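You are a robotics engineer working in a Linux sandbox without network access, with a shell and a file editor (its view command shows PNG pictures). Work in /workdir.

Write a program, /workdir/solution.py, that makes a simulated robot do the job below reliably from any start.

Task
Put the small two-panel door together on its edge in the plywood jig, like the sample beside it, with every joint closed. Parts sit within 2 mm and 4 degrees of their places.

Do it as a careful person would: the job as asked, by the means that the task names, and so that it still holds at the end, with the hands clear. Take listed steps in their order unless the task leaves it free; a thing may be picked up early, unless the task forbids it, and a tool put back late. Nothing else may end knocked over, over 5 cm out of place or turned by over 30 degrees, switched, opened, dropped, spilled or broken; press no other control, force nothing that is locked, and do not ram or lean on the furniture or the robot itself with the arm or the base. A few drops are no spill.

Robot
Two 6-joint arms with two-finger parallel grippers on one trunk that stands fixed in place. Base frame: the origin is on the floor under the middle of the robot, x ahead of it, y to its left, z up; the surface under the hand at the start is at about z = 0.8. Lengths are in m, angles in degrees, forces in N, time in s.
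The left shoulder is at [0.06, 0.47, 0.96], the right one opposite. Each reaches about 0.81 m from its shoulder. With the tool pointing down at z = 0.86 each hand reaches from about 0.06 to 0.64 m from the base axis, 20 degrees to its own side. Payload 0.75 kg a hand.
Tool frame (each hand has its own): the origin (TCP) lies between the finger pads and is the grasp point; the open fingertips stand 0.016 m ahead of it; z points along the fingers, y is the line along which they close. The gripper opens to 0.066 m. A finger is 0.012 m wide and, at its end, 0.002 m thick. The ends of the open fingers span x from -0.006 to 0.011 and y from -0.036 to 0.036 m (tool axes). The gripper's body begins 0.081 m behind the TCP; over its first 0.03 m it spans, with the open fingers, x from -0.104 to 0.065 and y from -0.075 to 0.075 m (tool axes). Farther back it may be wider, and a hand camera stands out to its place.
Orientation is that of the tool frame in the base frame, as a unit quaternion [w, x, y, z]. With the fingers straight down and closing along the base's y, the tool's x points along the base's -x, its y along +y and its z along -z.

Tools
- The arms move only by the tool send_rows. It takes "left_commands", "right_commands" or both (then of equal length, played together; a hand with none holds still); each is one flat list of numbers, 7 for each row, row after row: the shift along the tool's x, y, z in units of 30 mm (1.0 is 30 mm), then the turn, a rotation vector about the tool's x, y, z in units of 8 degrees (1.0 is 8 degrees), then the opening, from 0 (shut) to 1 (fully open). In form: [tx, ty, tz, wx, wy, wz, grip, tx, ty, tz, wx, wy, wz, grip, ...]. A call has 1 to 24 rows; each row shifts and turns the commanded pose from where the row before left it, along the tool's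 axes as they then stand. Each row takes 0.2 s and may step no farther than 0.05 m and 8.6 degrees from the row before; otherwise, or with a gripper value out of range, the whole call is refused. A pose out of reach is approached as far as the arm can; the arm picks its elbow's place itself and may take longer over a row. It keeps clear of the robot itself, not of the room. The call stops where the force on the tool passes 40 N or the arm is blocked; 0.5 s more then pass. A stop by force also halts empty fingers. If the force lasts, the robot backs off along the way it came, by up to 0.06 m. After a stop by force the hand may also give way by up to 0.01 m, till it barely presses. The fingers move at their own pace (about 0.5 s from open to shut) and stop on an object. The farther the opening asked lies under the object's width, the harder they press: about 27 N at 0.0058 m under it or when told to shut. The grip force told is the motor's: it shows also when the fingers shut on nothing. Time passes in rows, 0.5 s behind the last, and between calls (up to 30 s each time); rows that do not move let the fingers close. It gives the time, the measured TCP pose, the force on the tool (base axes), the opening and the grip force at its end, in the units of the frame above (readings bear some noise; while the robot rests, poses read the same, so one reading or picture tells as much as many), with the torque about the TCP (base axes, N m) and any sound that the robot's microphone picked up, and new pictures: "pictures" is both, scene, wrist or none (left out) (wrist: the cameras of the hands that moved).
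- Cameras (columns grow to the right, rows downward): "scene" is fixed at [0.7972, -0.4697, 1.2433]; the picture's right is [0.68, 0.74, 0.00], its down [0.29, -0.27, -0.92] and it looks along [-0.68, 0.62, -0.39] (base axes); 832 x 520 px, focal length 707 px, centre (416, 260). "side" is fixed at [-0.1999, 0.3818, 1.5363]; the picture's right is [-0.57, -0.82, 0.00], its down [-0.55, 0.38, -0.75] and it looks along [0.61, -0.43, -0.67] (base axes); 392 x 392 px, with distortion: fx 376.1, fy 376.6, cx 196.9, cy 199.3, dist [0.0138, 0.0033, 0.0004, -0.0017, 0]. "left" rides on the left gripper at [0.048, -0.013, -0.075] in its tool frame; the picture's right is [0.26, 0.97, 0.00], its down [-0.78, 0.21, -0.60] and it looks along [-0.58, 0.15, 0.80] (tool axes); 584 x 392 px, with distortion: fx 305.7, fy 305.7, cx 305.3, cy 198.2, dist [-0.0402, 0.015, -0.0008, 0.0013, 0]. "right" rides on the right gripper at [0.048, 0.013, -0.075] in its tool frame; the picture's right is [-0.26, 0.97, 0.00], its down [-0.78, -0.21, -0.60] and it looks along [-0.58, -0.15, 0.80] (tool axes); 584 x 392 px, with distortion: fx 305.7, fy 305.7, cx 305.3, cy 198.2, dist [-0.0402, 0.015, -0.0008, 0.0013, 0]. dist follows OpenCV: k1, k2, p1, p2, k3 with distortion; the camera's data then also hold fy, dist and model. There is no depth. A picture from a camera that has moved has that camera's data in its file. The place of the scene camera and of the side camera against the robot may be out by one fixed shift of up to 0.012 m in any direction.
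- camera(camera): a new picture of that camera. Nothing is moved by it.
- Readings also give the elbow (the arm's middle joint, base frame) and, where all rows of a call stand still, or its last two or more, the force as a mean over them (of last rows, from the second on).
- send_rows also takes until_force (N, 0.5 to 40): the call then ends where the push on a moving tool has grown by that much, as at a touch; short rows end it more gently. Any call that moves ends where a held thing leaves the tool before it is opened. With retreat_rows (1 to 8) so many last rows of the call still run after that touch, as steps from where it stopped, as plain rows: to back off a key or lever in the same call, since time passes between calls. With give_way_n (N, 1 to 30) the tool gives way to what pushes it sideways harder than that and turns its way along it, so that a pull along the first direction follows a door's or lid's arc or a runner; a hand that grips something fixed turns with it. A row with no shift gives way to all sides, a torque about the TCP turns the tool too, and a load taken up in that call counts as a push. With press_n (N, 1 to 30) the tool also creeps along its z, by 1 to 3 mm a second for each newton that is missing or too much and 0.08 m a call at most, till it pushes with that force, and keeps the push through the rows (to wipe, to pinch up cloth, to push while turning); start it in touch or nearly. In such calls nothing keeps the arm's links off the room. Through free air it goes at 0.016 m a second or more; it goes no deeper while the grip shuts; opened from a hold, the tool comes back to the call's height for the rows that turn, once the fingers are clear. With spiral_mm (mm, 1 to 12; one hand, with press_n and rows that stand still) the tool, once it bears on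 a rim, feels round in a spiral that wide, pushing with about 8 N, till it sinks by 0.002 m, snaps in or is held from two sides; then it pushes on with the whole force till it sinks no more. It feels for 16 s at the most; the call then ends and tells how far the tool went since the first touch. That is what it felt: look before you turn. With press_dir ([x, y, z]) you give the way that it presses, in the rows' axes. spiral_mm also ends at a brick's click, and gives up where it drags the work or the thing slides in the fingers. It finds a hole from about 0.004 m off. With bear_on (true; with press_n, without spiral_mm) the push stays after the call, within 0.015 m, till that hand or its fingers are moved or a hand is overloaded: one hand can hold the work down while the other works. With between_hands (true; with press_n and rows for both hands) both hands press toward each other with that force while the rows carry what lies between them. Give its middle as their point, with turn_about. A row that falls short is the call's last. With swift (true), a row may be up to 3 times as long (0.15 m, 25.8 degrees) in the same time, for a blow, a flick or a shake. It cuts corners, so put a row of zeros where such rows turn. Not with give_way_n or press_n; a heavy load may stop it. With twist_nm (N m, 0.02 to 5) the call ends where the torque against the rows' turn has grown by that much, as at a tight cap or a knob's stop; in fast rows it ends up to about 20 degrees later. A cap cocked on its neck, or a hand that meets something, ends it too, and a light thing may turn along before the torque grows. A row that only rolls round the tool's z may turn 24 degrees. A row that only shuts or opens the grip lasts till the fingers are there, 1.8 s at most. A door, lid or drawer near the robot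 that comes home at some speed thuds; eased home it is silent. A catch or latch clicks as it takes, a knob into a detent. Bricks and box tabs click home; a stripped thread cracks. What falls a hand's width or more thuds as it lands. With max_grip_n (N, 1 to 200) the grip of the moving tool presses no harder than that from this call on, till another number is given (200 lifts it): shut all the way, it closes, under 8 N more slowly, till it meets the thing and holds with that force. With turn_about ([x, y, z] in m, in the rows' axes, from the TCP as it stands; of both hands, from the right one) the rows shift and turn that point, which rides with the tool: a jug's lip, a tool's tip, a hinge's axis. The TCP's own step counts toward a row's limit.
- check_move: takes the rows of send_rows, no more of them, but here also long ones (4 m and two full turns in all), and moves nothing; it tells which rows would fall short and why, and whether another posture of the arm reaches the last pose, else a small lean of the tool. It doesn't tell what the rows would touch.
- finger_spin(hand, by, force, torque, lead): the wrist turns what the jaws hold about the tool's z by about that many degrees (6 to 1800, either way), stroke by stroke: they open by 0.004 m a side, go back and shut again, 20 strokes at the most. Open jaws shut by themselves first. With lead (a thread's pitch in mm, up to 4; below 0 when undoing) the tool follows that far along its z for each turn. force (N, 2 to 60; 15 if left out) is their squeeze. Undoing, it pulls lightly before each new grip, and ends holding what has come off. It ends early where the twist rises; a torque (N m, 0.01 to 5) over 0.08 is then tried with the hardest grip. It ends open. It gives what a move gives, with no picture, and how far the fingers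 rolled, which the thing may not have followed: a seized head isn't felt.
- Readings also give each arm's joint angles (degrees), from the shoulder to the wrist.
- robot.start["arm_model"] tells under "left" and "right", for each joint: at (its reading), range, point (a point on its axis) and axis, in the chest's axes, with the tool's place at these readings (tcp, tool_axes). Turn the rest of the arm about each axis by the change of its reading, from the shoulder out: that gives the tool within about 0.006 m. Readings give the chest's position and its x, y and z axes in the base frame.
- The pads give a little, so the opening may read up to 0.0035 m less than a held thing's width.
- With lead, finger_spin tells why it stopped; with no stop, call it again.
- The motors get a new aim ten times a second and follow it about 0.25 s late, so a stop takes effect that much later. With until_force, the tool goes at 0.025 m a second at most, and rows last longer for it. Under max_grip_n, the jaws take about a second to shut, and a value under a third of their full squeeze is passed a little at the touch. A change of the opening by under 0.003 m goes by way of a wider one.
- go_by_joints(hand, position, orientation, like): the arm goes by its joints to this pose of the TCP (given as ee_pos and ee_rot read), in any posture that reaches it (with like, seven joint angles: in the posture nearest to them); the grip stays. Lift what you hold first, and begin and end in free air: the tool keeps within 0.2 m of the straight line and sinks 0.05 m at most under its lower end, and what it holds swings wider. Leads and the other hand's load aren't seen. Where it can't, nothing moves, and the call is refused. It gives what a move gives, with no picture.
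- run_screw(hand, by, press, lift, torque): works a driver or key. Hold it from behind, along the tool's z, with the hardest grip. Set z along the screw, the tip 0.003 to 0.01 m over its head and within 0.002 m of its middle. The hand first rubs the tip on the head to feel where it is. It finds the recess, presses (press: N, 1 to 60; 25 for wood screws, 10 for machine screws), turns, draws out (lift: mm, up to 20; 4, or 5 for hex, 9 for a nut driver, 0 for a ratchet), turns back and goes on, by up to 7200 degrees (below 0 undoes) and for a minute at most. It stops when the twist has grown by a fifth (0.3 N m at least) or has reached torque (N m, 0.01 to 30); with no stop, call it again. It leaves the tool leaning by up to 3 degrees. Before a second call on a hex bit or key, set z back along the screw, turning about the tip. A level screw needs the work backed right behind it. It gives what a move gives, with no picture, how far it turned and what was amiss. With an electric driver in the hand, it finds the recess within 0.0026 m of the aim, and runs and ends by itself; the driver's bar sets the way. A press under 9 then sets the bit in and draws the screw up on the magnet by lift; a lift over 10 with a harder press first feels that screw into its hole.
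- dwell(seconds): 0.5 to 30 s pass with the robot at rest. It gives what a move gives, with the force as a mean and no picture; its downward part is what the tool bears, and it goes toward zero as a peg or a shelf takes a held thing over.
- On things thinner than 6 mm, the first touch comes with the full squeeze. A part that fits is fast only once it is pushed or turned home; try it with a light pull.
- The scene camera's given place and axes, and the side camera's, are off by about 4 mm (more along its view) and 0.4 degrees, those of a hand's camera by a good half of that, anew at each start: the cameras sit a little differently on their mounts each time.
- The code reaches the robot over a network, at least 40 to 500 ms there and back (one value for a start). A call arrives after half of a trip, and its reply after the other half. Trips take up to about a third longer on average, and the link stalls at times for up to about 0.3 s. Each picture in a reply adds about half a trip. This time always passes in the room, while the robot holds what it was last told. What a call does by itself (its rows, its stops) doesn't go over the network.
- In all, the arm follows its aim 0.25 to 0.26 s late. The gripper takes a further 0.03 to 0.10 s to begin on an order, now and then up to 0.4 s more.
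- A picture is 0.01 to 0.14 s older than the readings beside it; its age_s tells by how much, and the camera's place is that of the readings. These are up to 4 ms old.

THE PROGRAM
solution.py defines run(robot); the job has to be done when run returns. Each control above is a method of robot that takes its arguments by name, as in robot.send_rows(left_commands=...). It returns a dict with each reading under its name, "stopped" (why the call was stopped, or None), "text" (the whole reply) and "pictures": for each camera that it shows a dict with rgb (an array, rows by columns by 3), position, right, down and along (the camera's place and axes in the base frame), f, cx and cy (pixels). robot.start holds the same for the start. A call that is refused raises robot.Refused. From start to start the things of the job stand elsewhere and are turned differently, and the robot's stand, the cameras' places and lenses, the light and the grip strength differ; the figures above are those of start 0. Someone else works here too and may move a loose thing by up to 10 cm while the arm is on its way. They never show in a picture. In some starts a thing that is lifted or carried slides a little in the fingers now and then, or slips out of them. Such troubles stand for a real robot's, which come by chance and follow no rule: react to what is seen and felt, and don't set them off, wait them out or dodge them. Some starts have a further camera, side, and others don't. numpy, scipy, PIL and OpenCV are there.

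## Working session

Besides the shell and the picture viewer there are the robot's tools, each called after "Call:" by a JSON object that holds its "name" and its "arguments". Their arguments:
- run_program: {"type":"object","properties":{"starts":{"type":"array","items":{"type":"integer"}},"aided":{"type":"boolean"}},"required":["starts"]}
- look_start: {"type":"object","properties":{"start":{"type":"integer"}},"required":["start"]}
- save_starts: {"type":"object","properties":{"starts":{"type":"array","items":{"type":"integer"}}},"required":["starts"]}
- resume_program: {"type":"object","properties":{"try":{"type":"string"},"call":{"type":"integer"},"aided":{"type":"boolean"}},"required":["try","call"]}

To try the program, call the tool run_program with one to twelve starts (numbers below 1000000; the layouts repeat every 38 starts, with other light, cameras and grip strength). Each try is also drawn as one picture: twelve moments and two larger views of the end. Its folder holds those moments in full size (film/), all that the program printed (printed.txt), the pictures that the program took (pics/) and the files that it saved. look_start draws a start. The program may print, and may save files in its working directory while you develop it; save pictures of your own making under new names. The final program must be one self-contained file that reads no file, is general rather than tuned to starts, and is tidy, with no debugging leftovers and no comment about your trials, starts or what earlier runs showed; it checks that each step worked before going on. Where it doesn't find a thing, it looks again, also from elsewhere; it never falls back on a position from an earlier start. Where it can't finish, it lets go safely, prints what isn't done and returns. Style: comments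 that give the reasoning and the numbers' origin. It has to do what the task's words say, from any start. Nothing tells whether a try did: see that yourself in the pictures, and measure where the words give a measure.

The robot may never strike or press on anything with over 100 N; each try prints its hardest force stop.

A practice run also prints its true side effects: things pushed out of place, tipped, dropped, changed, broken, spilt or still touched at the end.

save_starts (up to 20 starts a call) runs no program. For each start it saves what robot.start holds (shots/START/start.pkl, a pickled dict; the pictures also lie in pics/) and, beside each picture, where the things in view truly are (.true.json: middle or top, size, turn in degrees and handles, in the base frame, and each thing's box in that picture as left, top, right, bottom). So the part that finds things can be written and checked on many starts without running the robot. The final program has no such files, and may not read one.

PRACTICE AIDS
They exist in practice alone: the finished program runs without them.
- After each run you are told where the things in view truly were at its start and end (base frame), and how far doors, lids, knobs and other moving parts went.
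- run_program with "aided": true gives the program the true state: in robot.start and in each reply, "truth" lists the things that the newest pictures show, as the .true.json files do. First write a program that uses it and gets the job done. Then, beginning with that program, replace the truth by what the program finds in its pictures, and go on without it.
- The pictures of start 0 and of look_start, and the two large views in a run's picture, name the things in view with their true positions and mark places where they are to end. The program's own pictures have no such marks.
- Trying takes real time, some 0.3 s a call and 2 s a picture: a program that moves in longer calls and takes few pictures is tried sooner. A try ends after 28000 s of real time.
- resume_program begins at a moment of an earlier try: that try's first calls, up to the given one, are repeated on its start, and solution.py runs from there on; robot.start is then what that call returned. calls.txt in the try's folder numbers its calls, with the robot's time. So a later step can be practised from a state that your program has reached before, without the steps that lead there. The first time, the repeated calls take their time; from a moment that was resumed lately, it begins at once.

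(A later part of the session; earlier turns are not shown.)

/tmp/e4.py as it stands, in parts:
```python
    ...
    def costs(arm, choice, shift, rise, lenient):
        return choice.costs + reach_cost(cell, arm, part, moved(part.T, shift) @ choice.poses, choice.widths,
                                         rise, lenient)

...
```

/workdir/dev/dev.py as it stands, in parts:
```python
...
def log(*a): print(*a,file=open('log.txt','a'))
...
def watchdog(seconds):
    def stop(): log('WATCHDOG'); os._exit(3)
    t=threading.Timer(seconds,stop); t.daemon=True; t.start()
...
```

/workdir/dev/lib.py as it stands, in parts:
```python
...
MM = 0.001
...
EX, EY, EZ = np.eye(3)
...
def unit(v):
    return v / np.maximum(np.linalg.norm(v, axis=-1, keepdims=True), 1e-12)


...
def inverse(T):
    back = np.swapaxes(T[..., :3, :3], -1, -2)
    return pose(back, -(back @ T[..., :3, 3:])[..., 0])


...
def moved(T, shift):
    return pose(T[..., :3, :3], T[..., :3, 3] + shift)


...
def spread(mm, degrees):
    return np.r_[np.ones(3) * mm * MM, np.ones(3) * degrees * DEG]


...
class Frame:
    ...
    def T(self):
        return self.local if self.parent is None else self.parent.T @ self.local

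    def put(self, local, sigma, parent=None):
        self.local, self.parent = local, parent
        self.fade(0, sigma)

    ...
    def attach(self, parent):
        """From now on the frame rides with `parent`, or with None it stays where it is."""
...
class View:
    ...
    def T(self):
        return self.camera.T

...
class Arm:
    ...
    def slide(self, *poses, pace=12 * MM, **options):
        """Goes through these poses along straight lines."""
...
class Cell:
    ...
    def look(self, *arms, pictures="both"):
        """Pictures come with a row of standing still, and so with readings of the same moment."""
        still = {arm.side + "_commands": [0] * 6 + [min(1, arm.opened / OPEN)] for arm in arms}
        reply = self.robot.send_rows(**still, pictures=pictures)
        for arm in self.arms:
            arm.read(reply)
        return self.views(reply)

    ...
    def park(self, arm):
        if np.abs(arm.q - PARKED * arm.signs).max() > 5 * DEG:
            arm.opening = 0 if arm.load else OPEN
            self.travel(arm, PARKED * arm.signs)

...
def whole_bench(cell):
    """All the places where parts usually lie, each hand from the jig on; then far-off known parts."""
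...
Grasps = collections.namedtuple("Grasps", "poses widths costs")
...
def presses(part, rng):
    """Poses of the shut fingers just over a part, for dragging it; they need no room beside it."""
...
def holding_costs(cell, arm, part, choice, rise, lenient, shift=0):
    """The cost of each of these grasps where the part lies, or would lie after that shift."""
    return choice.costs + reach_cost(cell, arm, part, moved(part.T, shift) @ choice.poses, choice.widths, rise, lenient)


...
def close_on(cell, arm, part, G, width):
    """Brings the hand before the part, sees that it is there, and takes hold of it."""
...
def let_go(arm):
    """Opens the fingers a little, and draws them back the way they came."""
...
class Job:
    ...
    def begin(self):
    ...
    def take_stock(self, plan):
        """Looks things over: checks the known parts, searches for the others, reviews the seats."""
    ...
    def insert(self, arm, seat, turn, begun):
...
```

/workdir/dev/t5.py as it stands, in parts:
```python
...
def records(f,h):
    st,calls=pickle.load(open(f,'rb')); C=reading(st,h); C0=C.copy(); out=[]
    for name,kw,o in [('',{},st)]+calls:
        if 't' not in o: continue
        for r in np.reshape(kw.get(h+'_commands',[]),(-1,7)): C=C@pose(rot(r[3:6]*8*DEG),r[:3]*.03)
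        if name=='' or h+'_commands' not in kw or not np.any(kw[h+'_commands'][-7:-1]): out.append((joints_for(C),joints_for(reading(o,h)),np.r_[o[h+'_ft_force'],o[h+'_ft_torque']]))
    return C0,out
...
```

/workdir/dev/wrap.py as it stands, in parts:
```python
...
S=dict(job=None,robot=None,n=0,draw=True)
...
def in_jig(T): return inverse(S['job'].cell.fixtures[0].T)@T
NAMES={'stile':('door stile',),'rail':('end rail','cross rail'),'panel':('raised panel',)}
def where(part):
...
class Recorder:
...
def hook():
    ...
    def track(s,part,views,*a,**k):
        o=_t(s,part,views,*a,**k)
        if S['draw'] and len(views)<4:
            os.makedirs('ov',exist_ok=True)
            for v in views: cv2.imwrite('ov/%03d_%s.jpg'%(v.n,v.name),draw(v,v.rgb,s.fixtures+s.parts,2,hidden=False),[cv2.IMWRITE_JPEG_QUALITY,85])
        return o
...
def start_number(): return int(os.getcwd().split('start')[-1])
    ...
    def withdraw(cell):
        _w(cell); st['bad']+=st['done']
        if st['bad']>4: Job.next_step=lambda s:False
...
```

```bash
cd /workdir; for r in 1117 1130 1133 1135 1102 1104 1106 1108 1110 1111 1113 1119; do echo "== $r"; grep -A4 -E " plan drag|plan DROP" runs/026_start$r/log.txt | grep -E "plan drag|plan DROP" | sed 's/  */ /g' | cut -c1-170; grep -A1 " dragged" runs/026_start$r/log.txt | grep -v "^--" | sed 's/  */ /g' | cut -c1-190; done
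```

```text
== 1117
 59 215 plan drag rail#35 left [-0.87 4.71 0. ] [-0.03 0.02 -1. ] [ 0.97 -26.92 -4.07] 
194 598 plan DROP stile#33 [ 18.24 -72.29 189.44] 
209 654 plan drag stile#33 left [ 0.97 -88.73 0. ] [-0.17 -0.28 -0.95] [ 28.81 5.24 -34.16] 
 65 235 dragged [ 1.54 -4.74 -2.19] 
 66 237 dragged [-0.29 -1.18 -2.25] 
 69 242 track rail#35 0.80/0.80/0.79 col 0.99 at [ 80.44 -70.34 9.55] rv [-61.51 79.61 -80.58] ERR [-0.56 -0.34 0.55] true yaw -15.0 tilt 90 est tilt 89.5
215 684 dragged [10.55 7. -4. ] 
216 687 dragged [ 0.65 -1.26 -3.56] 
219 692 track stile#33 0.41/0.81/0.38 col 0.95 at [-67.49 -58.53 17.55] rv [-179.63 0.53 -0.39] ERR [-25.49 0.47 0.55] true yaw 90.0 tilt 180 est tilt 179.6
== 1130
 29 100 plan drag rail#37 right [-14.11 -4.01 0. ] [ 0.28 0.19 -0.94] [ -9.39 -25.59 -3.52] 
 72 238 plan DROP rail#36 [-27.08 -69.08 136.08] 
 37 126 dragged [ 5.1 0.09 -1.56] 
 38 128 dragged [ 1.54 -0.98 -1.7 ] 
 41 133 track rail#37 0.91 col 1.00 at [-127.29 -71. 9.1 ] rv [-69.18 69.36 -67.83] ERR [-0.29 0. 0.1 ] true yaw 1.0 tilt 90 est tilt 90.3
== 1133
 43 137 plan drag rail#35 left [ 9.89 -1.95 0. ] [ 0.16 -0.15 -0.98] [ 2.22 -26.98 0.89] 
 54 169 plan drag rail#35 left [ 7.83 -6.02 0. ] [ 0.16 -0.09 -0.98] [ 4.69 -26.22 -1.94] 
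222 687 plan DROP stile#33 [ -7.88 -75.22 144.83] 
239 752 plan drag stile#33 right [-10.51 -49.92 0. ] [-0.01 0.43 -0.9 ] [120.62 -3.01 -34.26] 
265 846 plan drag stile#33 right [ -2.53 -48.38 0. ] [ 0.08 0.39 -0.92] [-106.24 -0.15 -33.26] 
 50 162 dragged [-1.97 -3.43 -3.86] 
 51 164 dragged [-0.42 -4.26 -3.4 ] 
 54 169 track rail#35 0.85 col 0.98 at [ 0.32 -60.5 10.2 ] rv [-67.51 -73.8 72.18] ERR [0.32 0.5 1.2 ] true yaw -176.0 tilt 90 est tilt 91.1
 59 186 dragged [ 0.88 -1.7 -4.04] 
 60 188 dragged [ 1.91 -2.32 -3.98] 
 63 193 track rail#35 0.98 col 1.00 at [ -1.29 -68.06 9.27] rv [-65.96 -73.27 71.42] ERR [ 0.71 -0.06 0.27] true yaw -176.0 tilt 90 est tilt 90.0
246 778 dragged [ 0.61 0.06 -9.53] 
247 780 dragged [ 0.81 0.18 -17.37] 
250 786 track stile#33 0.58/0.57/0.58 LOST col 0.75 at [-55.2 -71.05 19.86] rv [ 1.45 178.82 1.62] ERR [-27.2 1.95 2.86] true yaw -92.0 tilt 180 est tilt 178.4
271 872 dragged [-1.39 7.7 -1.06] 
272 874 dragged [-0.46 2.01 -1.34] 
275 880 track stile#33 0.72/1.00 col 1.00 at [-64.09 -69.78 17.37] rv [179.07 -3. -0.28] ERR [-0.09 0.22 0.37] true yaw -92.0 tilt 180 est tilt 179.1
== 1135
188 561 plan DROP stile#34 [-42.91 -64.62 162.47] 
204 620 plan drag stile#34 right [ 2.69 -9.8 0. ] [-0.26 0.2 -0.95] [ 27.55 -6.32 -34.46] 
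214 654 plan drag stile#34 right [-2.45 -0.14 0. ] [-0.21 0.23 -0.95] [ 2.53 -5.39 -34.71] 
224 676 plan drag stile#34 right [ -3.35 -16.9 0. ] [-0.23 0.19 -0.95] [ 0.9 -5.41 -34.04] 
210 648 dragged [-1.7 6.28 -2.33] 
211 650 dragged [-0.4 2.06 -2.02] 
214 654 track stile#34 0.98 col 0.91 at [-48.53 -69.7 17.32] rv [ 0.67 -179.8 0.63] ERR [-0.53 0.3 0.32] true yaw 90.0 tilt 180 est tilt 179.5
220 669 dragged [ 3.23 0.74 -1.6 ] 
221 671 dragged [ 1.42 0.43 -1.09] 
224 676 track stile#34 0.97 col 0.89 at [-49.92 -71.63 17.27] rv [ -1.37 179.91 0.06] ERR [1.08 0.37 0.27] true yaw 91.0 tilt 180 est tilt 179.9
229 691 dragged [-0.65 6.95 -0.65] 
230 693 dragged [-1.44 1.01 -0.62] 
233 698 track stile#34 0.98 col 0.87 at [-61.35 -67.84 17.83] rv [ 1.6 -179.2 0.69] ERR [-2.35 0.16 0.83] true yaw 91.0 tilt 180 est tilt 179.1
== 1102
 92 271 plan DROP rail#35 [115.59 -67.04 132.95] 
== 1104
 51 165 plan DROP rail#35 [-155.2 -64.77 132.36] 
== 1106
 31 100 plan drag rail#35 right [63.39 -0.72 0. ] [ 0.04 -0.04 -1. ] [-2.66 26.82 3.02] 
 65 207 plan DROP rail#35 [ 80.28 -69.04 130.81] 
 36 120 dragged [-0.75 7.4 -4.21] 
 37 122 dragged [ 2.15 5.87 -3.99] 
 40 127 track rail#35 0.78/0.78/0.78 col 1.00 at [-173.72 -21.13 8.85] rv [ 10.01 -125.07 -125.15] ERR [ 0.28 -0.13 -0.15] true yaw -83.0 tilt 90 est tilt 90.1
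== 1108
 86 266 plan DROP rail#37 [105.69 -71.79 128.89] 
== 1110
 48 159 plan DROP rail#36 [ -3.07 -69.52 131.77] 
== 1111
253 768 plan DROP stile#34 [-30.14 -69.11 161.82] 
269 831 plan drag stile#34 right [ -2.99 -23.46 0. ] [-0.28 0.26 -0.92] [ 29.66 -6.73 -34.18] 
279 866 plan drag stile#34 right [ -0.01 -19.2 0. ] [-0.24 0.34 -0.91] [ 6.07 -4.86 -33.21] 
289 891 plan drag stile#34 right [ 3.48 -15.89 0. ] [-0.2 0.25 -0.95] [ 75.02 -3.41 -33.98] 
298 913 plan drag stile#34 right [ 3.85 -12.9 0. ] [-0.39 0.36 -0.85] [ 22.75 -3.4 -34.45] 
275 859 dragged [-1.29 4.64 -3.71] 
276 861 dragged [-0.99 4.23 -3.65] 
279 866 track stile#34 0.83/1.00 col 0.98 at [-35.22 -68.08 17.86] rv [ 1.09 -179.97 -2.07] ERR [-0.22 0.92 0.86] true yaw 91.0 tilt 180 est tilt 178.7
285 884 dragged [-1.48 5.39 -2.35] 
286 886 dragged [-1.18 2.5 -2.44] 
289 891 track stile#34 0.80/0.97 col 1.00 at [-40.93 -64.86 17.77] rv [ 1.34 -179.97 -2.31] ERR [0.07 0.14 0.77] true yaw 91.0 tilt 180 est tilt 178.5
294 905 dragged [-1.91 8.24 -1.39] 
295 908 dragged [-0.54 0.86 -1.6 ] 
298 913 track stile#34 0.81/1.00 col 0.98 at [-43.78 -65.3 17.95] rv [ -1.14 179.92 2.11] ERR [0.22 0.7 0.95] true yaw 91.0 tilt 180 est tilt 178.7
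305 936 dragged [-3.06 8.42 -0.87] 
306 939 dragged [ 4.59 -8.25 -3.57] 
309 944 track stile#34 0.91 col 0.97 at [-54.77 -62.22 18.79] rv [ -0.7 179.72 0.53] ERR [-4.77 -1.22 1.79] true yaw 91.0 tilt 180 est tilt 179.6
== 1113
185 529 plan DROP stile#33 [ 17.71 -53.19 144.05] 
324 1085 plan drag stile#33 right [ 17.25 -88.84 0. ] [-0.11 0.76 -0.64] [126.38 0.67 -30.66] 
351 1173 plan drag stile#33 right [ 8.33 -68.6 0. ] [ 0. 0.76 -0.65] [126.93 2.54 -30.67] 
331 1109 dragged [ -3.08 0.33 -12.33] 
332 1111 dragged [ 0.89 -0.03 -23.95] 
335 1115 track stile#33 0.33/0.37/0.39 LOST col 0.74 at [-69.12 -59.75 23.73] rv [ 2.24 179.7 3.41] ERR [-87.12 -7.75 6.73] true yaw 90.0 tilt 180 est tilt 177.8
358 1198 dragged [ -2.09 1.09 -12.69] 
359 1199 dragged [ 0.32 -0.71 -24.13] 
362 1204 track stile#33 0.43/0.55/0.53 LOST col 0.73 at [-40.16 -54.83 19.1 ] rv [ 1.52 178.92 0.1 ] ERR [-56.16 -2.83 2.1 ] true yaw 90.0 tilt 180 est tilt 178.9
== 1119
182 516 plan DROP stile#34 [ 16.69 -59.02 144.65] 
199 572 plan drag stile#34 right [ 9.07 -69.35 0. ] [-0.21 0.39 -0.89] [-120.8 4.27 -32.7 ] 
205 595 dragged [-4.03 10.29 -0.09] 
206 597 dragged [ 1.04 -1.46 -0.22] 
209 602 track stile#34 1.00 col 0.85 at [-50.12 -61.67 18.16] rv [179.77 -0.87 0.39] ERR [-0.12 -0.67 1.16] true yaw 89.0 tilt 180 est tilt 179.7
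```

```bash
cd /workdir; cat > dev/exp_press.py <<'EOF'
from wrap import *
import wrap
def run(robot):
    watchdog(900); S['robot']=robot=Recorder(robot); S['draw']=False; hook(); lib.trace=lambda *a:0
    rn=np.random.default_rng(start_number()); j=Job(robot); j.begin(); c=j.cell; j.take_stock(whole_bench(c))
    def true(part):
        ts=[t for t in robot.last['truth'] if t['name']=='door stile']; return np.array(min(ts,key=lambda t:np.linalg.norm(part.T[:3,3]-t['centre']))['centre'])
    for k in range(11):
        try:
            stiles=[p for p in c.parts if p.name=='stile']; part=max(stiles,key=lambda p:p.T[0,3])
            along=part.T[:3,0]*np.sign(part.T[1,0]); shift=along*40*MM*(1 if part.T[1,3]<c.fixtures[0].T[1,3] else -1); shift[2]=0
            ch=presses(part,rn); lean=np.degrees(np.arccos(-(part.T@ch.poses)[:,2,2])); want=rn.choice([5,25,40]); keep=np.abs(lean-want)<6
            ch=Grasps(ch.poses[keep],ch.widths[keep],0*ch.costs[keep]); opts=[]
            for arm in c.arms:
                cost=np.maximum(holding_costs(c,arm,part,ch,0,0),holding_costs(c,arm,part,ch,0,0,shift)); opts+=[(arm,ch.poses[i]) for i in np.flatnonzero(cost<4)]
            if not opts: continue
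            arm,G=opts[rn.integers(len(opts))]; depth=rn.choice([10,16,24])*MM
            c.park(arm.mate); close_on(c,arm,part,G,0); c.look(arm); p0=true(part); a0=arm.T; f0=np.array(robot.last[arm.side+'_ft_force'])
            down=moved(arm.T,-depth*EZ); r=arm.slide(down,moved(down,shift),pace=6*MM,free=False); a1=arm.T; f1=np.array(r[arm.side+'_ft_force'])
            part.attach(None); let_go(arm); views=c.look(arm); p1=true(part); u=unit(shift)
            log('X depth %.0f lean %.0f down_in_tool %s ahead %.2f groove_up %d hand %.1f dz %.1f part %.1f f %s'%(depth*1000,np.degrees(np.arccos(-a0[2,2])),-a0[2,:2],a0[:3,2]@u,part.T[2,2]>.5,(a1-a0)[:3,3]@u*1000,(a1-a0)[2,3]*1000,(p1-p0)@u*1000,(f1-f0).round()))
            part.put(moved(part.T,-(a1-a0)[:3,3]*1+(p1-p0)) if 0 else moved(a0@inverse(G),p1-p0),spread(1,1)); c.track(part,views,spread(2,2))
        except Setback as e:
            log('SETBACK',e); withdraw(c); j.take_stock(whole_bench(c))
EOF
cat > solution.py <<'EOF'
import sys; sys.path.insert(0,'/workdir/dev')
from exp_press import run
EOF
cd dev; python -c "import exp_press"
```

```text
(no output)
```

Call:
{"name": "run_program", "arguments": {"starts": [0,1,2,3,4,5,6,7,8,9], "aided": true}}

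```text
start 0: the program ran to its end; ended at 416 s after 147 calls; force stops 0; side effects: none; picture: runs/027_start0/film.png
truly, at the start (base frame, m): door stile middle [0.381, 0.051, 0.817], turned -97.0 degrees; end rail middle [0.516, 0.12, 0.809], turned -13.0 degrees; end rail middle [0.314, -0.11, 0.809], turned 86.0 degrees; cross rail middle [0.471, -0.096, 0.869], turned -145.0 degrees; raised panel middle [0.332, 0.32, 0.861], turned -90.0 degrees; raised panel middle [0.388, 0.32, 0.861], turned -90.0 degrees; door stile middle [0.297, 0.103, 0.817], turned -88.0 degrees; sample door middle [0.495, 0.37, 0.897], turned -90.0 degrees
truly, at the end (base frame, m): door stile middle [0.325, 0.048, 0.809], turned -97.0 degrees; end rail middle [0.516, 0.12, 0.809], turned -13.0 degrees; end rail middle [0.314, -0.11, 0.809], turned 86.0 degrees; cross rail middle [0.471, -0.096, 0.869], turned -145.0 degrees; raised panel middle [0.332, 0.32, 0.861], turned -90.0 degrees; raised panel middle [0.388, 0.32, 0.861], turned -90.0 degrees; door stile middle [0.283, 0.103, 0.817], turned -95.0 degrees; sample door middle [0.495, 0.37, 0.897], turned -90.0 degrees

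start 1: the program ran to its end; ended at 465 s after 158 calls; force stops 0; side effects: none; picture: runs/027_start1/film.png
truly, at the start (base frame, m): door stile middle [0.383, -0.073, 0.817], turned -90.0 degrees; end rail middle [0.379, -0.434, 0.809], turned -51.0 degrees; end rail middle [0.471, -0.253, 0.809], turned 106.0 degrees; cross rail middle [0.379, -0.437, 0.827], turned -166.0 degrees; raised panel middle [0.332, 0.17, 0.861], turned -90.0 degrees; raised panel middle [0.388, 0.17, 0.861], turned -90.0 degrees; door stile middle [0.313, -0.05, 0.817], turned -93.0 degrees; sample door middle [0.495, 0.22, 0.897], turned -90.0 degrees
truly, at the end (base frame, m): door stile middle [0.386, 0.038, 0.841], turned 75.0 degrees; end rail middle [0.379, -0.434, 0.809], turned -51.0 degrees; end rail middle [0.471, -0.253, 0.809], turned 106.0 degrees; cross rail middle [0.379, -0.437, 0.827], turned -166.0 degrees; raised panel middle [0.332, 0.17, 0.861], turned -90.0 degrees; raised panel middle [0.387, 0.17, 0.862], turned -90.0 degrees; door stile middle [0.332, -0.088, 0.817], turned -93.0 degrees; sample door middle [0.495, 0.22, 0.897], turned -90.0 degrees; paper-wrapped board middle [0.752, 0.012, 0.815], turned -90.0 degrees

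start 2: the program ran to its end; ended at 548 s after 176 calls; force stops 3, the hardest at 56 N; side effects: none; picture: runs/027_start2/film.png
truly, at the start (base frame, m): door stile middle [0.334, -0.155, 0.817], turned -100.0 degrees; end rail middle [0.337, -0.506, 0.809], turned 84.0 degrees; end rail middle [0.434, -0.157, 0.837], turned 94.0 degrees; cross rail middle [0.351, -0.44, 0.809], turned 94.0 degrees; raised panel middle [0.282, 0.12, 0.861], turned -90.0 degrees; raised panel middle [0.338, 0.12, 0.861], turned -90.0 degrees; door stile middle [0.236, -0.174, 0.817], turned -91.0 degrees; sample door middle [0.445, 0.17, 0.897], turned -90.0 degrees; paper-wrapped board middle [0.702, -0.038, 0.815], turned -90.0 degrees; small pigeonhole drawer middle [0.75, -0.01, 0.857], turned -178.0 degrees
truly, at the end (base frame, m): door stile middle [0.331, -0.104, 0.809], turned -97.0 degrees; end rail middle [0.337, -0.506, 0.809], turned 84.0 degrees; end rail middle [0.434, -0.157, 0.837], turned 94.0 degrees; cross rail middle [0.351, -0.44, 0.809], turned 94.0 degrees; raised panel middle [0.282, 0.12, 0.861], turned -90.0 degrees; raised panel middle [0.338, 0.12, 0.861], turned -90.0 degrees; door stile middle [0.236, -0.174, 0.817], turned -91.0 degrees; sample door middle [0.445, 0.17, 0.897], turned -90.0 degrees; paper-wrapped board middle [0.702, -0.038, 0.815], turned -90.0 degrees; small pigeonhole drawer middle [0.75, -0.01, 0.857], turned -178.0 degrees; small pigeonhole drawer middle [0.74, -0.252, 0.857], turned -1.0 degrees; small framed panel middle [0.78, -0.125, 0.892], turned -94.0 degrees

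start 3: the program ran to its end; ended at 506 s after 161 calls; force stops 1, the hardest at 44 N; side effects: none; picture: runs/027_start3/film.png
truly, at the start (base frame, m): door stile middle [0.321, -0.102, 0.817], turned -93.0 degrees; end rail middle [0.482, -0.307, 0.819], turned -163.0 degrees; end rail middle [0.242, -0.402, 0.809], turned 60.0 degrees; cross rail middle [0.424, -0.387, 0.809], turned 79.0 degrees; raised panel middle [0.282, 0.17, 0.861], turned -90.0 degrees; raised panel middle [0.338, 0.17, 0.861], turned -90.0 degrees; door stile middle [0.27, -0.042, 0.817], turned -95.0 degrees; sample door middle [0.445, 0.22, 0.897], turned -90.0 degrees; dyed maple slat middle [0.56, -0.595, 0.828], turned -89.0 degrees; paper-wrapped board middle [0.702, 0.012, 0.815], turned -90.0 degrees; small pigeonhole drawer middle [0.75, 0.04, 0.857], turned -178.0 degrees
truly, at the end (base frame, m): door stile middle [0.346, -0.073, 0.809], turned -90.0 degrees; end rail middle [0.482, -0.307, 0.819], turned -163.0 degrees; end rail middle [0.242, -0.402, 0.809], turned 60.0 degrees; cross rail middle [0.424, -0.387, 0.809], turned 79.0 degrees; raised panel middle [0.282, 0.17, 0.861], turned -90.0 degrees; raised panel middle [0.338, 0.17, 0.861], turned -90.0 degrees; door stile middle [0.268, -0.042, 0.817], turned -94.0 degrees; sample door middle [0.445, 0.22, 0.897], turned -90.0 degrees; dyed maple slat middle [0.56, -0.595, 0.828], turned -89.0 degrees

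start 4: the program ran to its end; ended at 375 s after 135 calls; force stops 0; side effects: none; picture: runs/027_start4/film.png
truly, at the start (base frame, m): door stile middle [0.316, -0.062, 0.817], turned 86.0 degrees; end rail middle [0.501, -0.333, 0.835], turned 90.0 degrees; end rail middle [0.358, -0.256, 0.809], turned -83.0 degrees; cross rail middle [0.251, -0.332, 0.809], turned 0.0 degrees; raised panel middle [0.282, 0.17, 0.861], turned -90.0 degrees; raised panel middle [0.338, 0.17, 0.861], turned -90.0 degrees; door stile middle [0.248, -0.091, 0.817], turned -83.0 degrees; sample door middle [0.445, 0.22, 0.897], turned -90.0 degrees
truly, at the end (base frame, m): door stile middle [0.346, -0.05, 0.809], turned 89.0 degrees; end rail middle [0.501, -0.333, 0.835], turned 90.0 degrees; end rail middle [0.358, -0.256, 0.809], turned -83.0 degrees; cross rail middle [0.251, -0.332, 0.809], turned 0.0 degrees; raised panel middle [0.282, 0.17, 0.861], turned -90.0 degrees; raised panel middle [0.338, 0.17, 0.861], turned -90.0 degrees; door stile middle [0.248, -0.091, 0.817], turned -83.0 degrees; sample door middle [0.445, 0.22, 0.897], turned -90.0 degrees; paper-wrapped board middle [0.702, 0.012, 0.815], turned -90.0 degrees; small pigeonhole drawer middle [0.75, 0.04, 0.857], turned -178.0 degrees; small pigeonhole drawer middle [0.74, -0.202, 0.857], turned -1.0 degrees

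start 5: the program ran to its end; ended at 408 s after 148 calls; force stops 0; side effects: none; picture: runs/027_start5/film.png
truly, at the start (base frame, m): door stile middle [0.317, 0.05, 0.818], turned -90.0 degrees; end rail middle [0.311, 0.059, 0.858], turned 91.0 degrees; end rail middle [0.322, -0.329, 0.809], turned 28.0 degrees; cross rail middle [0.414, -0.285, 0.809], turned 77.0 degrees; raised panel middle [0.282, 0.27, 0.861], turned -90.0 degrees; raised panel middle [0.338, 0.27, 0.861], turned -90.0 degrees; door stile middle [0.248, -0.056, 0.817], turned -93.0 degrees; sample door middle [0.445, 0.32, 0.897], turned -90.0 degrees; paper-wrapped board middle [0.702, 0.112, 0.815], turned -90.0 degrees; small pigeonhole drawer middle [0.74, -0.101, 0.857], turned -1.0 degrees
truly, at the end (base frame, m): door stile middle [0.296, 0.015, 0.809], turned -87.0 degrees; end rail middle [0.3, 0.028, 0.832], turned 90.0 degrees; end rail middle [0.322, -0.329, 0.809], turned 28.0 degrees; cross rail middle [0.414, -0.285, 0.809], turned 77.0 degrees; raised panel middle [0.282, 0.27, 0.861], turned -90.0 degrees; raised panel middle [0.338, 0.27, 0.861], turned -90.0 degrees; door stile middle [0.248, -0.056, 0.817], turned -93.0 degrees; sample door middle [0.445, 0.32, 0.897], turned -90.0 degrees; small pigeonhole drawer middle [0.74, -0.101, 0.857], turned -1.0 degrees

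start 6: the program ran to its end; ended at 402 s after 143 calls; force stops 0; side effects: none; picture: runs/027_start6/film.png
truly, at the start (base frame, m): door stile middle [0.324, -0.098, 0.817], turned -89.0 degrees; end rail middle [0.453, -0.169, 0.809], turned 1.0 degrees; end rail middle [0.348, -0.38, 0.809], turned 8.0 degrees; cross rail middle [0.447, -0.319, 0.809], turned -80.0 degrees; raised panel middle [0.282, 0.22, 0.861], turned -90.0 degrees; raised panel middle [0.338, 0.22, 0.861], turned -90.0 degrees; door stile middle [0.239, 0.01, 0.817], turned -88.0 degrees; sample door middle [0.445, 0.27, 0.897], turned -90.0 degrees; paper-wrapped board middle [0.702, 0.062, 0.815], turned -90.0 degrees
truly, at the end (base frame, m): door stile middle [0.286, -0.013, 0.809], turned -95.0 degrees; end rail middle [0.453, -0.169, 0.809], turned 1.0 degrees; end rail middle [0.348, -0.38, 0.809], turned 8.0 degrees; cross rail middle [0.447, -0.319, 0.809], turned -80.0 degrees; raised panel middle [0.282, 0.22, 0.861], turned -90.0 degrees; raised panel middle [0.338, 0.22, 0.861], turned -90.0 degrees; door stile middle [0.239, 0.01, 0.817], turned -88.0 degrees; sample door middle [0.445, 0.27, 0.897], turned -90.0 degrees; dyed maple slat middle [0.56, -0.545, 0.828], turned -89.0 degrees; paper-wrapped board middle [0.702, 0.062, 0.815], turned -90.0 degrees

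start 7: the program ran to its end; ended at 430 s after 146 calls; force stops 1, the hardest at 44 N; side effects: none; picture: runs/027_start7/film.png
truly, at the start (base frame, m): door stile middle [0.311, -0.053, 0.817], turned -94.0 degrees; end rail middle [0.39, -0.357, 0.809], turned -65.0 degrees; end rail middle [0.438, -0.219, 0.825], turned -116.0 degrees; cross rail middle [0.302, -0.318, 0.809], turned 95.0 degrees; raised panel middle [0.282, 0.22, 0.861], turned -90.0 degrees; raised panel middle [0.338, 0.22, 0.861], turned -90.0 degrees; door stile middle [0.254, -0.01, 0.817], turned -87.0 degrees; sample door middle [0.445, 0.27, 0.897], turned -90.0 degrees
truly, at the end (base frame, m): door stile middle [0.34, -0.035, 0.809], turned -92.0 degrees; end rail middle [0.39, -0.357, 0.809], turned -65.0 degrees; end rail middle [0.438, -0.219, 0.825], turned -116.0 degrees; cross rail middle [0.302, -0.318, 0.809], turned 95.0 degrees; raised panel middle [0.282, 0.22, 0.861], turned -90.0 degrees; raised panel middle [0.338, 0.22, 0.861], turned -90.0 degrees; door stile middle [0.252, -0.01, 0.817], turned -88.0 degrees; sample door middle [0.445, 0.27, 0.897], turned -90.0 degrees; paper-wrapped board middle [0.702, 0.062, 0.815], turned -90.0 degrees; small pigeonhole drawer middle [0.75, 0.09, 0.857], turned -178.0 degrees; small pigeonhole drawer middle [0.74, -0.152, 0.857], turned -1.0 degrees; small framed panel middle [0.78, -0.025, 0.892], turned -94.0 degrees

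start 8: the program ran to its end; ended at 374 s after 136 calls; force stops 0; side effects: none; picture: runs/027_start8/film.png
truly, at the start (base frame, m): door stile middle [0.384, -0.072, 0.817], turned -91.0 degrees; end rail middle [0.4, -0.248, 0.821], turned -101.0 degrees; end rail middle [0.474, -0.257, 0.809], turned -87.0 degrees; cross rail middle [0.354, -0.395, 0.809], turned -87.0 degrees; raised panel middle [0.332, 0.17, 0.861], turned -90.0 degrees; raised panel middle [0.388, 0.17, 0.861], turned -90.0 degrees; door stile middle [0.296, -0.078, 0.817], turned -83.0 degrees; sample door middle [0.495, 0.22, 0.897], turned -90.0 degrees
truly, at the end (base frame, m): door stile middle [0.391, -0.106, 0.809], turned -91.0 degrees; end rail middle [0.399, -0.254, 0.821], turned -89.0 degrees; end rail middle [0.474, -0.257, 0.809], turned -87.0 degrees; cross rail middle [0.354, -0.395, 0.809], turned -87.0 degrees; raised panel middle [0.332, 0.17, 0.861], turned -90.0 degrees; raised panel middle [0.388, 0.17, 0.861], turned -90.0 degrees; door stile middle [0.296, -0.078, 0.817], turned -83.0 degrees; sample door middle [0.495, 0.22, 0.897], turned -90.0 degrees; paper-wrapped board middle [0.752, 0.012, 0.815], turned -90.0 degrees; small pigeonhole drawer middle [0.8, 0.04, 0.857], turned -178.0 degrees

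start 9: the program ran to its end; ended at 456 s after 157 calls; force stops 1, the hardest at 50 N; side effects: none; picture: runs/027_start9/film.png
truly, at the start (base frame, m): door stile middle [0.334, -0.065, 0.817], turned -89.0 degrees; end rail middle [0.471, -0.285, 0.809], turned 9.0 degrees; end rail middle [0.316, -0.352, 0.809], turned -106.0 degrees; cross rail middle [0.389, -0.21, 0.827], turned 83.0 degrees; raised panel middle [0.282, 0.22, 0.861], turned -90.0 degrees; raised panel middle [0.338, 0.22, 0.861], turned -90.0 degrees; door stile middle [0.243, -0.075, 0.817], turned -92.0 degrees; sample door middle [0.445, 0.27, 0.897], turned -90.0 degrees; dyed maple slat middle [0.559, -0.545, 0.828], turned -90.0 degrees; small pigeonhole drawer middle [0.74, -0.152, 0.857], turned -1.0 degrees
truly, at the end (base frame, m): door stile middle [0.343, -0.049, 0.809], turned -90.0 degrees; end rail middle [0.474, -0.285, 0.812], turned 6.0 degrees; end rail middle [0.316, -0.352, 0.809], turned -106.0 degrees; cross rail middle [0.391, -0.215, 0.809], turned 88.0 degrees; raised panel middle [0.282, 0.22, 0.861], turned -90.0 degrees; raised panel middle [0.338, 0.22, 0.861], turned -90.0 degrees; door stile middle [0.243, -0.075, 0.817], turned -92.0 degrees; sample door middle [0.445, 0.27, 0.897], turned -90.0 degrees; paper-wrapped board middle [0.702, 0.062, 0.815], turned -90.0 degrees; small pigeonhole drawer middle [0.74, -0.152, 0.857], turned -1.0 degrees; small pigeonhole drawer middle [0.75, 0.09, 0.857], turned -178.0 degrees; small framed panel middle [0.78, -0.025, 0.892], turned -94.0 degrees
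```

```bash
cd /workdir; cat runs/027_start*/log.txt | grep "^X" | sed 's/  */ /g' | sort -k3,3n -k5,5n | cut -c3-150; grep -h "SETBACK\|STOPPED" runs/027_start*/log.txt | cut -c1-160
```

```text
depth 10 lean 6 down_in_tool [ 0.1 -0.03] ahead -0.01 groove_up 0 hand 33.6 dz -0.7 part 27.0 f [ 8. 13. 6.]
depth 10 lean 7 down_in_tool [ 0.01 -0.13] ahead -0.08 groove_up 0 hand 32.0 dz -1.9 part 34.9 f [-1. 9. 15.]
depth 10 lean 7 down_in_tool [0.01 0.11] ahead 0.03 groove_up 0 hand 37.3 dz -1.0 part 37.5 f [ -3. -12. 16.]
depth 10 lean 7 down_in_tool [0.06 0.11] ahead 0.07 groove_up 0 hand 35.7 dz -1.3 part 35.9 f [ -3. -10. 17.]
depth 10 lean 9 down_in_tool [-0.09 -0.12] ahead 0.00 groove_up 1 hand 35.2 dz -2.7 part 34.1 f [-2. 8. 9.]
depth 10 lean 11 down_in_tool [ 0.03 -0.18] ahead 0.14 groove_up 0 hand 37.4 dz -1.3 part 32.0 f [ -5. -10. 12.]
depth 10 lean 11 down_in_tool [-0.16 0.1 ] ahead -0.18 groove_up 0 hand 38.2 dz -1.3 part 36.2 f [ -5. -11. 14.]
depth 10 lean 11 down_in_tool [-0.19 -0.04] ahead 0.04 groove_up 0 hand 34.9 dz -1.2 part 34.1 f [3. 6. 3.]
depth 10 lean 19 down_in_tool [-0.09 -0.31] ahead 0.29 groove_up 0 hand 32.5 dz -1.8 part 27.0 f [ 2. -6. 6.]
depth 10 lean 20 down_in_tool [-0.24 -0.24] ahead -0.19 groove_up 1 hand 34.3 dz -1.4 part 22.1 f [ 1. -4. 3.]
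depth 10 lean 21 down_in_tool [ 0.33 -0.12] ahead -0.27 groove_up 0 hand 32.1 dz -0.8 part 30.0 f [5. 7. 5.]
depth 10 lean 21 down_in_tool [-0.15 -0.32] ahead -0.25 groove_up 0 hand 36.2 dz -1.8 part 41.3 f [ -5. -16. 15.]
depth 10 lean 22 down_in_tool [-0.3 0.23] ahead -0.37 groove_up 0 hand 35.0 dz -2.0 part 18.0 f [ 6. -11. 2.]
depth 10 lean 22 down_in_tool [-0.34 -0.16] ahead -0.17 groove_up 1 hand 33.7 dz -1.6 part 33.0 f [ 7. -16. 1.]
depth 10 lean 22 down_in_tool [-0.34 0.17] ahead -0.38 groove_up 1 hand 34.5 dz -4.7 part 32.7 f [ -3. -10. 7.]
depth 10 lean 23 down_in_tool [-0.23 0.31] ahead 0.09 groove_up 0 hand 34.2 dz -1.0 part 21.1 f [ 4. 10. 5.]
depth 10 lean 23 down_in_tool [0.23 0.33] ahead 0.40 groove_up 0 hand 39.1 dz -2.3 part 34.7 f [-3. -7. 8.]
depth 10 lean 23 down_in_tool [0.39 0.05] ahead -0.35 groove_up 1 hand 40.1 dz -9.4 part 6.4 f [-5. -7. 1.]
depth 10 lean 24 down_in_tool [0.15 0.37] ahead 0.40 groove_up 1 hand 40.1 dz -2.3 part 34.9 f [-7. 17. 9.]
depth 10 lean 25 down_in_tool [-0.35 -0.24] ahead -0.42 groove_up 1 hand 29.5 dz -0.3 part 30.0 f [4. 5. 4.]
depth 10 lean 26 down_in_tool [-0.22 -0.37] ahead -0.44 groove_up 0 hand 33.5 dz -2.2 part 35.0 f [3. 7. 2.]
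depth 10 lean 28 down_in_tool [-0.16 -0.44] ahead -0.46 groove_up 1 hand 39.3 dz -10.0 part 6.0 f [ 10. -14. -4.]
depth 10 lean 28 down_in_tool [-0.19 0.43] ahead 0.06 groove_up 0 hand 32.2 dz -2.6 part 27.3 f [ 10. -13. 4.]
depth 10 lean 29 down_in_tool [-0.43 0.21] ahead -0.17 groove_up 0 hand 35.0 dz -1.5 part 21.0 f [ 0. -4. 3.]
depth 10 lean 30 down_in_tool [ 0.22 -0.45] ahead 0.49 groove_up 0 hand 38.4 dz -2.8 part 34.0 f [-4. -9. 13.]
depth 10 lean 30 down_in_tool [-0.29 0.41] ahead -0.45 groove_up 0 hand 37.0 dz -2.2 part 31.4 f [ -6. -15. 10.]
depth 10 lean 30 down_in_tool [0.44 0.24] ahead -0.26 groove_up 1 hand 36.7 dz -5.0 part 18.1 f [ 2. -14. 2.]
depth 10 lean 38 down_in_tool [ 0.48 -0.38] ahead -0.43 groove_up 0 hand 33.2 dz -1.4 part 31.4 f [1. 8. 3.]
depth 10 lean 38 down_in_tool [ 0.48 -0.39] ahead -0.60 groove_up 0 hand 34.0 dz -2.5 part 23.9 f [ 3. -7. 1.]
depth 10 lean 40 down_in_tool [ 0.38 -0.51] ahead -0.63 groove_up 0 hand 34.7 dz -2.2 part 33.8 f [3. 4. 3.]
depth 10 lean 40 down_in_tool [-0.32 -0.57] ahead -0.59 groove_up 0 hand 32.8 dz -2.6 part 31.1 f [4. 6. 4.]
depth 10 lean 41 down_in_tool [0.34 0.56] ahead -0.15 groove_up 1 hand 36.8 dz -1.0 part 37.0 f [-0. -2. 3.]
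depth 10 lean 43 down_in_tool [ 0.51 -0.45] ahead 0.66 groove_up 1 hand 40.0 dz -5.0 part 41.9 f [-2. -6. 5.]
depth 10 lean 45 down_in_tool [-0.37 0.6 ] ahead -0.70 groove_up 1 hand 33.7 dz -3.0 part 12.0 f [5. 5. 5.]
depth 16 lean 4 down_in_tool [ 0.01 -0.07] ahead -0.06 groove_up 0 hand 40.4 dz -1.2 part 44.1 f [ -8. -16. 19.]
depth 16 lean 4 down_in_tool [ 0.07 -0. ] ahead -0.07 groove_up 0 hand 28.2 dz 0.2 part 23.1 f [ 4. -9. 9.]
depth 16 lean 5 down_in_tool [-0.09 0.04] ahead 0.00 groove_up 0 hand 38.2 dz -0.4 part 37.4 f [ -2. -11. 20.]
depth 16 lean 7 down_in_tool [0.04 0.11] ahead -0.01 groove_up 1 hand 36.5 dz -1.2 part 39.2 f [ -5. -16. 25.]
depth 16 lean 10 down_in_tool [0.16 0.05] ahead -0.00 groove_up 1 hand 31.3 dz -1.8 part 24.0 f [ 4. -10. 6.]
depth 16 lean 11 down_in_tool [-0.19 -0.02] ahead -0.06 groove_up 0 hand 28.7 dz -1.5 part 28.1 f [ 4. 10. 7.]
depth 16 lean 19 down_in_tool [0.23 0.24] ahead -0.30 groove_up 0 hand 35.5 dz -0.7 part 41.8 f [ -4. -14. 22.]
depth 16 lean 20 down_in_tool [ 0.33 -0.01] ahead -0.10 groove_up 1 hand 39.4 dz -7.3 part 32.8 f [-1. -1. -0.]
depth 16 lean 21 down_in_tool [-0.3 0.18] ahead -0.29 groove_up 0 hand 28.2 dz -1.2 part 27.5 f [3. 8. 7.]
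depth 16 lean 21 down_in_tool [-0.33 0.15] ahead -0.22 groove_up 0 hand 31.8 dz -1.4 part 33.4 f [ 4. 10. 5.]
depth 16 lean 21 down_in_tool [0.08 0.35] ahead 0.01 groove_up 0 hand 33.6 dz -4.6 part 30.9 f [ 4. 10. 4.]
depth 16 lean 23 down_in_tool [0.39 0.06] ahead 0.33 groove_up 0 hand 38.9 dz -0.8 part 34.3 f [-2. -7. 17.]
depth 16 lean 25 down_in_tool [-0.37 0.2 ] ahead -0.40 groove_up 0 hand 29.1 dz -1.7 part 28.9 f [2. 7. 6.]
depth 16 lean 28 down_in_tool [0.19 0.43] ahead 0.35 groove_up 0 hand 40.5 dz -3.8 part 35.0 f [-3. 7. 15.]
depth 16 lean 29 down_in_tool [ 0.24 -0.43] ahead 0.02 groove_up 1 hand 31.3 dz -4.4 part 36.2 f [3. 7. 6.]
depth 16 lean 29 down_in_tool [0.48 0.06] ahead 0.29 groove_up 0 hand 41.9 dz -1.1 part 42.5 f [ -3. -12. 16.]
depth 16 lean 30 down_in_tool [-0.35 -0.36] ahead -0.20 groove_up 0 hand 37.0 dz -2.5 part 36.6 f [ -5. -12. 18.]
depth 16 lean 34 down_in_tool [-0.32 0.47] ahead 0.06 groove_up 0 hand 32.7 dz -2.2 part 20.7 f [-4. 12. 22.]
depth 16 lean 34 down_in_tool [0.4 0.4] ahead 0.41 groove_up 0 hand 27.0 dz -1.9 part 21.6 f [ 4. 8. 18.]
depth 16 lean 36 down_in_tool [-0.25 -0.53] ahead 0.58 groove_up 0 hand 41.4 dz -2.7 part 32.1 f [ -6. -11. 18.]
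depth 16 lean 36 down_in_tool [0.14 0.57] ahead 0.10 groove_up 0 hand 31.1 dz -2.9 part 29.1 f [ 3. 13. 6.]
depth 16 lean 36 down_in_tool [0.15 0.56] ahead -0.31 groove_up 1 hand 38.6 dz -15.5 part 1.1 f [ 5. -5. -2.]
depth 16 lean 37 down_in_tool [-0.01 0.61] ahead -0.54 groove_up 1 hand 33.6 dz -3.5 part 33.8 f [ 0. -2. 2.]
depth 16 lean 37 down_in_tool [-0.58 0.16] ahead -0.54 groove_up 0 hand 33.2 dz -0.3 part 30.0 f [-2. 1. 3.]
depth 16 lean 40 down_in_tool [-0.49 0.42] ahead 0.60 groove_up 0 hand 40.1 dz -3.2 part 40.5 f [-4. -8. 13.]
depth 16 lean 41 down_in_tool [0.46 0.48] ahead 0.02 groove_up 0 hand 26.9 dz -1.6 part 20.6 f [ 3. 10. 10.]
depth 16 lean 42 down_in_tool [-0.36 0.56] ahead -0.62 groove_up 0 hand 28.9 dz -3.4 part 29.9 f [1. 5. 8.]
depth 24 lean 4 down_in_tool [-0.01 -0.07] ahead 0.03 groove_up 1 hand 38.9 dz -25.0 part 9.1 f [-2. 5. 2.]
depth 24 lean 4 down_in_tool [-0.07 0.01] ahead 0.05 groove_up 0 hand 25.0 dz -1.7 part 28.2 f [ 2. 6. 12.]
depth 24 lean 5 down_in_tool [-0.08 -0.02] ahead -0.04 groove_up 1 hand 39.5 dz -24.5 part 3.1 f [-2. -4. -0.]
depth 24 lean 5 down_in_tool [-0.09 0. ] ahead -0.05 groove_up 0 hand 23.1 dz -0.9 part 30.0 f [ 1. 10. 12.]
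depth 24 lean 6 down_in_tool [-0.07 0.08] ahead -0.06 groove_up 0 hand 26.0 dz -1.0 part 30.1 f [ 9. 18. 11.]
depth 24 lean 9 down_in_tool [0.13 0.09] ahead -0.14 groove_up 0 hand 27.0 dz -0.4 part 27.4 f [0. 4. 9.]
depth 24 lean 10 down_in_tool [ 0.16 -0.08] ahead 0.13 groove_up 0 hand 38.7 dz -1.6 part 31.0 f [ -5. -13. 21.]
depth 24 lean 11 down_in_tool [-0.19 0.04] ahead -0.15 groove_up 0 hand 26.6 dz -1.5 part 30.0 f [ 4. -12. 10.]
depth 24 lean 20 down_in_tool [-0.24 -0.24] ahead 0.20 groove_up 0 hand 22.2 dz -1.9 part 18.8 f [ 3. 10. 15.]
depth 24 lean 20 down_in_tool [-0.27 0.22] ahead -0.15 groove_up 1 hand 34.3 dz -20.5 part 23.1 f [-11. -12. 7.]
depth 24 lean 21 down_in_tool [-0.16 -0.32] ahead 0.19 groove_up 0 hand 18.0 dz -2.1 part 11.3 f [ 2. -8. 17.]
depth 24 lean 23 down_in_tool [ 0.23 -0.32] ahead -0.38 groove_up 0 hand 25.9 dz -2.4 part 26.8 f [ 4. -11. 11.]
depth 24 lean 23 down_in_tool [-0.07 -0.39] ahead -0.32 groove_up 0 hand 25.8 dz -3.0 part 29.1 f [ 8. 14. 9.]
depth 24 lean 23 down_in_tool [-0.27 0.28] ahead 0.09 groove_up 0 hand 41.8 dz -2.6 part 31.9 f [-5. 12. 21.]
depth 24 lean 23 down_in_tool [-0.36 -0.17] ahead 0.27 groove_up 0 hand 21.4 dz -1.0 part 17.9 f [ 4. 11. 12.]
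depth 24 lean 26 down_in_tool [ 0.38 -0.2 ] ahead -0.11 groove_up 0 hand 39.5 dz -1.5 part 32.1 f [ -5. -14. 29.]
depth 24 lean 27 down_in_tool [-0.37 -0.27] ahead 0.46 groove_up 1 hand 24.9 dz -5.7 part 24.8 f [ 5. 14. 17.]
depth 24 lean 27 down_in_tool [0.12 0.44] ahead -0.05 groove_up 0 hand 35.9 dz -3.2 part 33.9 f [ -7. -14. 28.]
depth 24 lean 28 down_in_tool [ 0.05 -0.47] ahead 0.48 groove_up 0 hand 22.7 dz 0.4 part 9.1 f [-1. -3. 19.]
depth 24 lean 29 down_in_tool [ 0.06 -0.48] ahead 0.48 groove_up 1 hand 38.9 dz -20.4 part 34.9 f [-4. 8. 8.]
depth 24 lean 31 down_in_tool [-0.27 -0.43] ahead 0.20 groove_up 0 hand 42.7 dz -4.6 part 32.0 f [-2. 12. 15.]
depth 24 lean 35 down_in_tool [-0.29 -0.49] ahead -0.11 groove_up 0 hand 23.2 dz -2.1 part 18.2 f [ 2. 7. 14.]
depth 24 lean 35 down_in_tool [-0.3 0.49] ahead 0.48 groove_up 0 hand 38.4 dz -3.6 part 31.6 f [-6. 16. 13.]
depth 24 lean 37 down_in_tool [-0.24 0.54] ahead 0.33 groove_up 1 hand 40.1 dz -26.5 part 3.5 f [-9. 12. 2.]
depth 24 lean 38 down_in_tool [ 0.06 -0.61] ahead 0.41 groove_up 0 hand 39.2 dz -4.0 part 36.4 f [-0. 12. 19.]
depth 24 lean 38 down_in_tool [ 0.45 -0.42] ahead 0.19 groove_up 0 hand 44.3 dz -3.3 part 36.6 f [ -7. -15. 23.]
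depth 24 lean 39 down_in_tool [0.53 0.34] ahead 0.25 groove_up 0 hand 37.0 dz -2.3 part 31.9 f [ -6. -14. 26.]
depth 24 lean 41 down_in_tool [0.1 0.65] ahead 0.22 groove_up 0 hand 24.7 dz -2.4 part 22.3 f [ 3. 12. 10.]
depth 24 lean 42 down_in_tool [ 0.54 -0.39] ahead 0.61 groove_up 0 hand 28.6 dz -20.0 part 0.8 f [-3. 12. 12.]
depth 24 lean 42 down_in_tool [-0.06 -0.67] ahead -0.66 groove_up 0 hand 28.3 dz -4.1 part 25.0 f [4. 6. 7.]
depth 24 lean 43 down_in_tool [0.46 0.51] ahead -0.68 groove_up 1 hand 39.4 dz -20.5 part 4.1 f [ 6. 6. -1.]
SETBACK the stile is not where it was
SETBACK the stile is not where it was
SETBACK the fingers of the right hand are hindered
SETBACK the stile is not where it was
 72   229 STOPPED stopped in row 6 (right hand): the force on the tool passed its limit at 44 N (the readings are from after the stop); the commanded pose is no
SETBACK the right arm was stopped (stopped in row 6 (right hand): the force on the tool passed its limit at 44 N (the readings are from after the stop); the com
 93   303 STOPPED stopped in row 6 (right hand): the force on the tool passed its limit at 56 N (the readings are from after the stop); the commanded pose is no
SETBACK the right arm was stopped (stopped in row 6 (right hand): the force on the tool passed its limit at 56 N (the readings are from after the stop); the com
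146   451 STOPPED stopped in row 7 (right hand): the force on the tool passed its limit at 41 N (the readings are from after the stop); the commanded pose is no
SETBACK the right arm was stopped (stopped in row 7 (right hand): the force on the tool passed its limit at 41 N (the readings are from after the stop); the com
SETBACK the stile is not where it was
SETBACK the stile is not where it was
143   442 STOPPED stopped in row 7 (right hand): the force on the tool passed its limit at 44 N (the readings are from after the stop); the commanded pose is no
SETBACK the right arm was stopped (stopped in row 7 (right hand): the force on the tool passed its limit at 44 N (the readings are from after the stop); the com
SETBACK the stile is not where it was
SETBACK the stile is not where it was
SETBACK the stile is not where it was
 22    78 STOPPED stopped in row 6 (right hand): the force on the tool passed its limit at 44 N (the readings are from after the stop); the commanded pose is no
SETBACK the right arm was stopped (stopped in row 6 (right hand): the force on the tool passed its limit at 44 N (the readings are from after the stop); the com
SETBACK the stile is not where it was
SETBACK the stile is not where it was
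SETBACK the stile is not where it was
 63   207 STOPPED stopped in row 2 (right hand): the force on the tool passed its limit at 50 N (the readings are from after the stop); the commanded pose is no
SETBACK the right arm was stopped (stopped in row 2 (right hand): the force on the tool passed its limit at 50 N (the readings are from after the stop); the com
```

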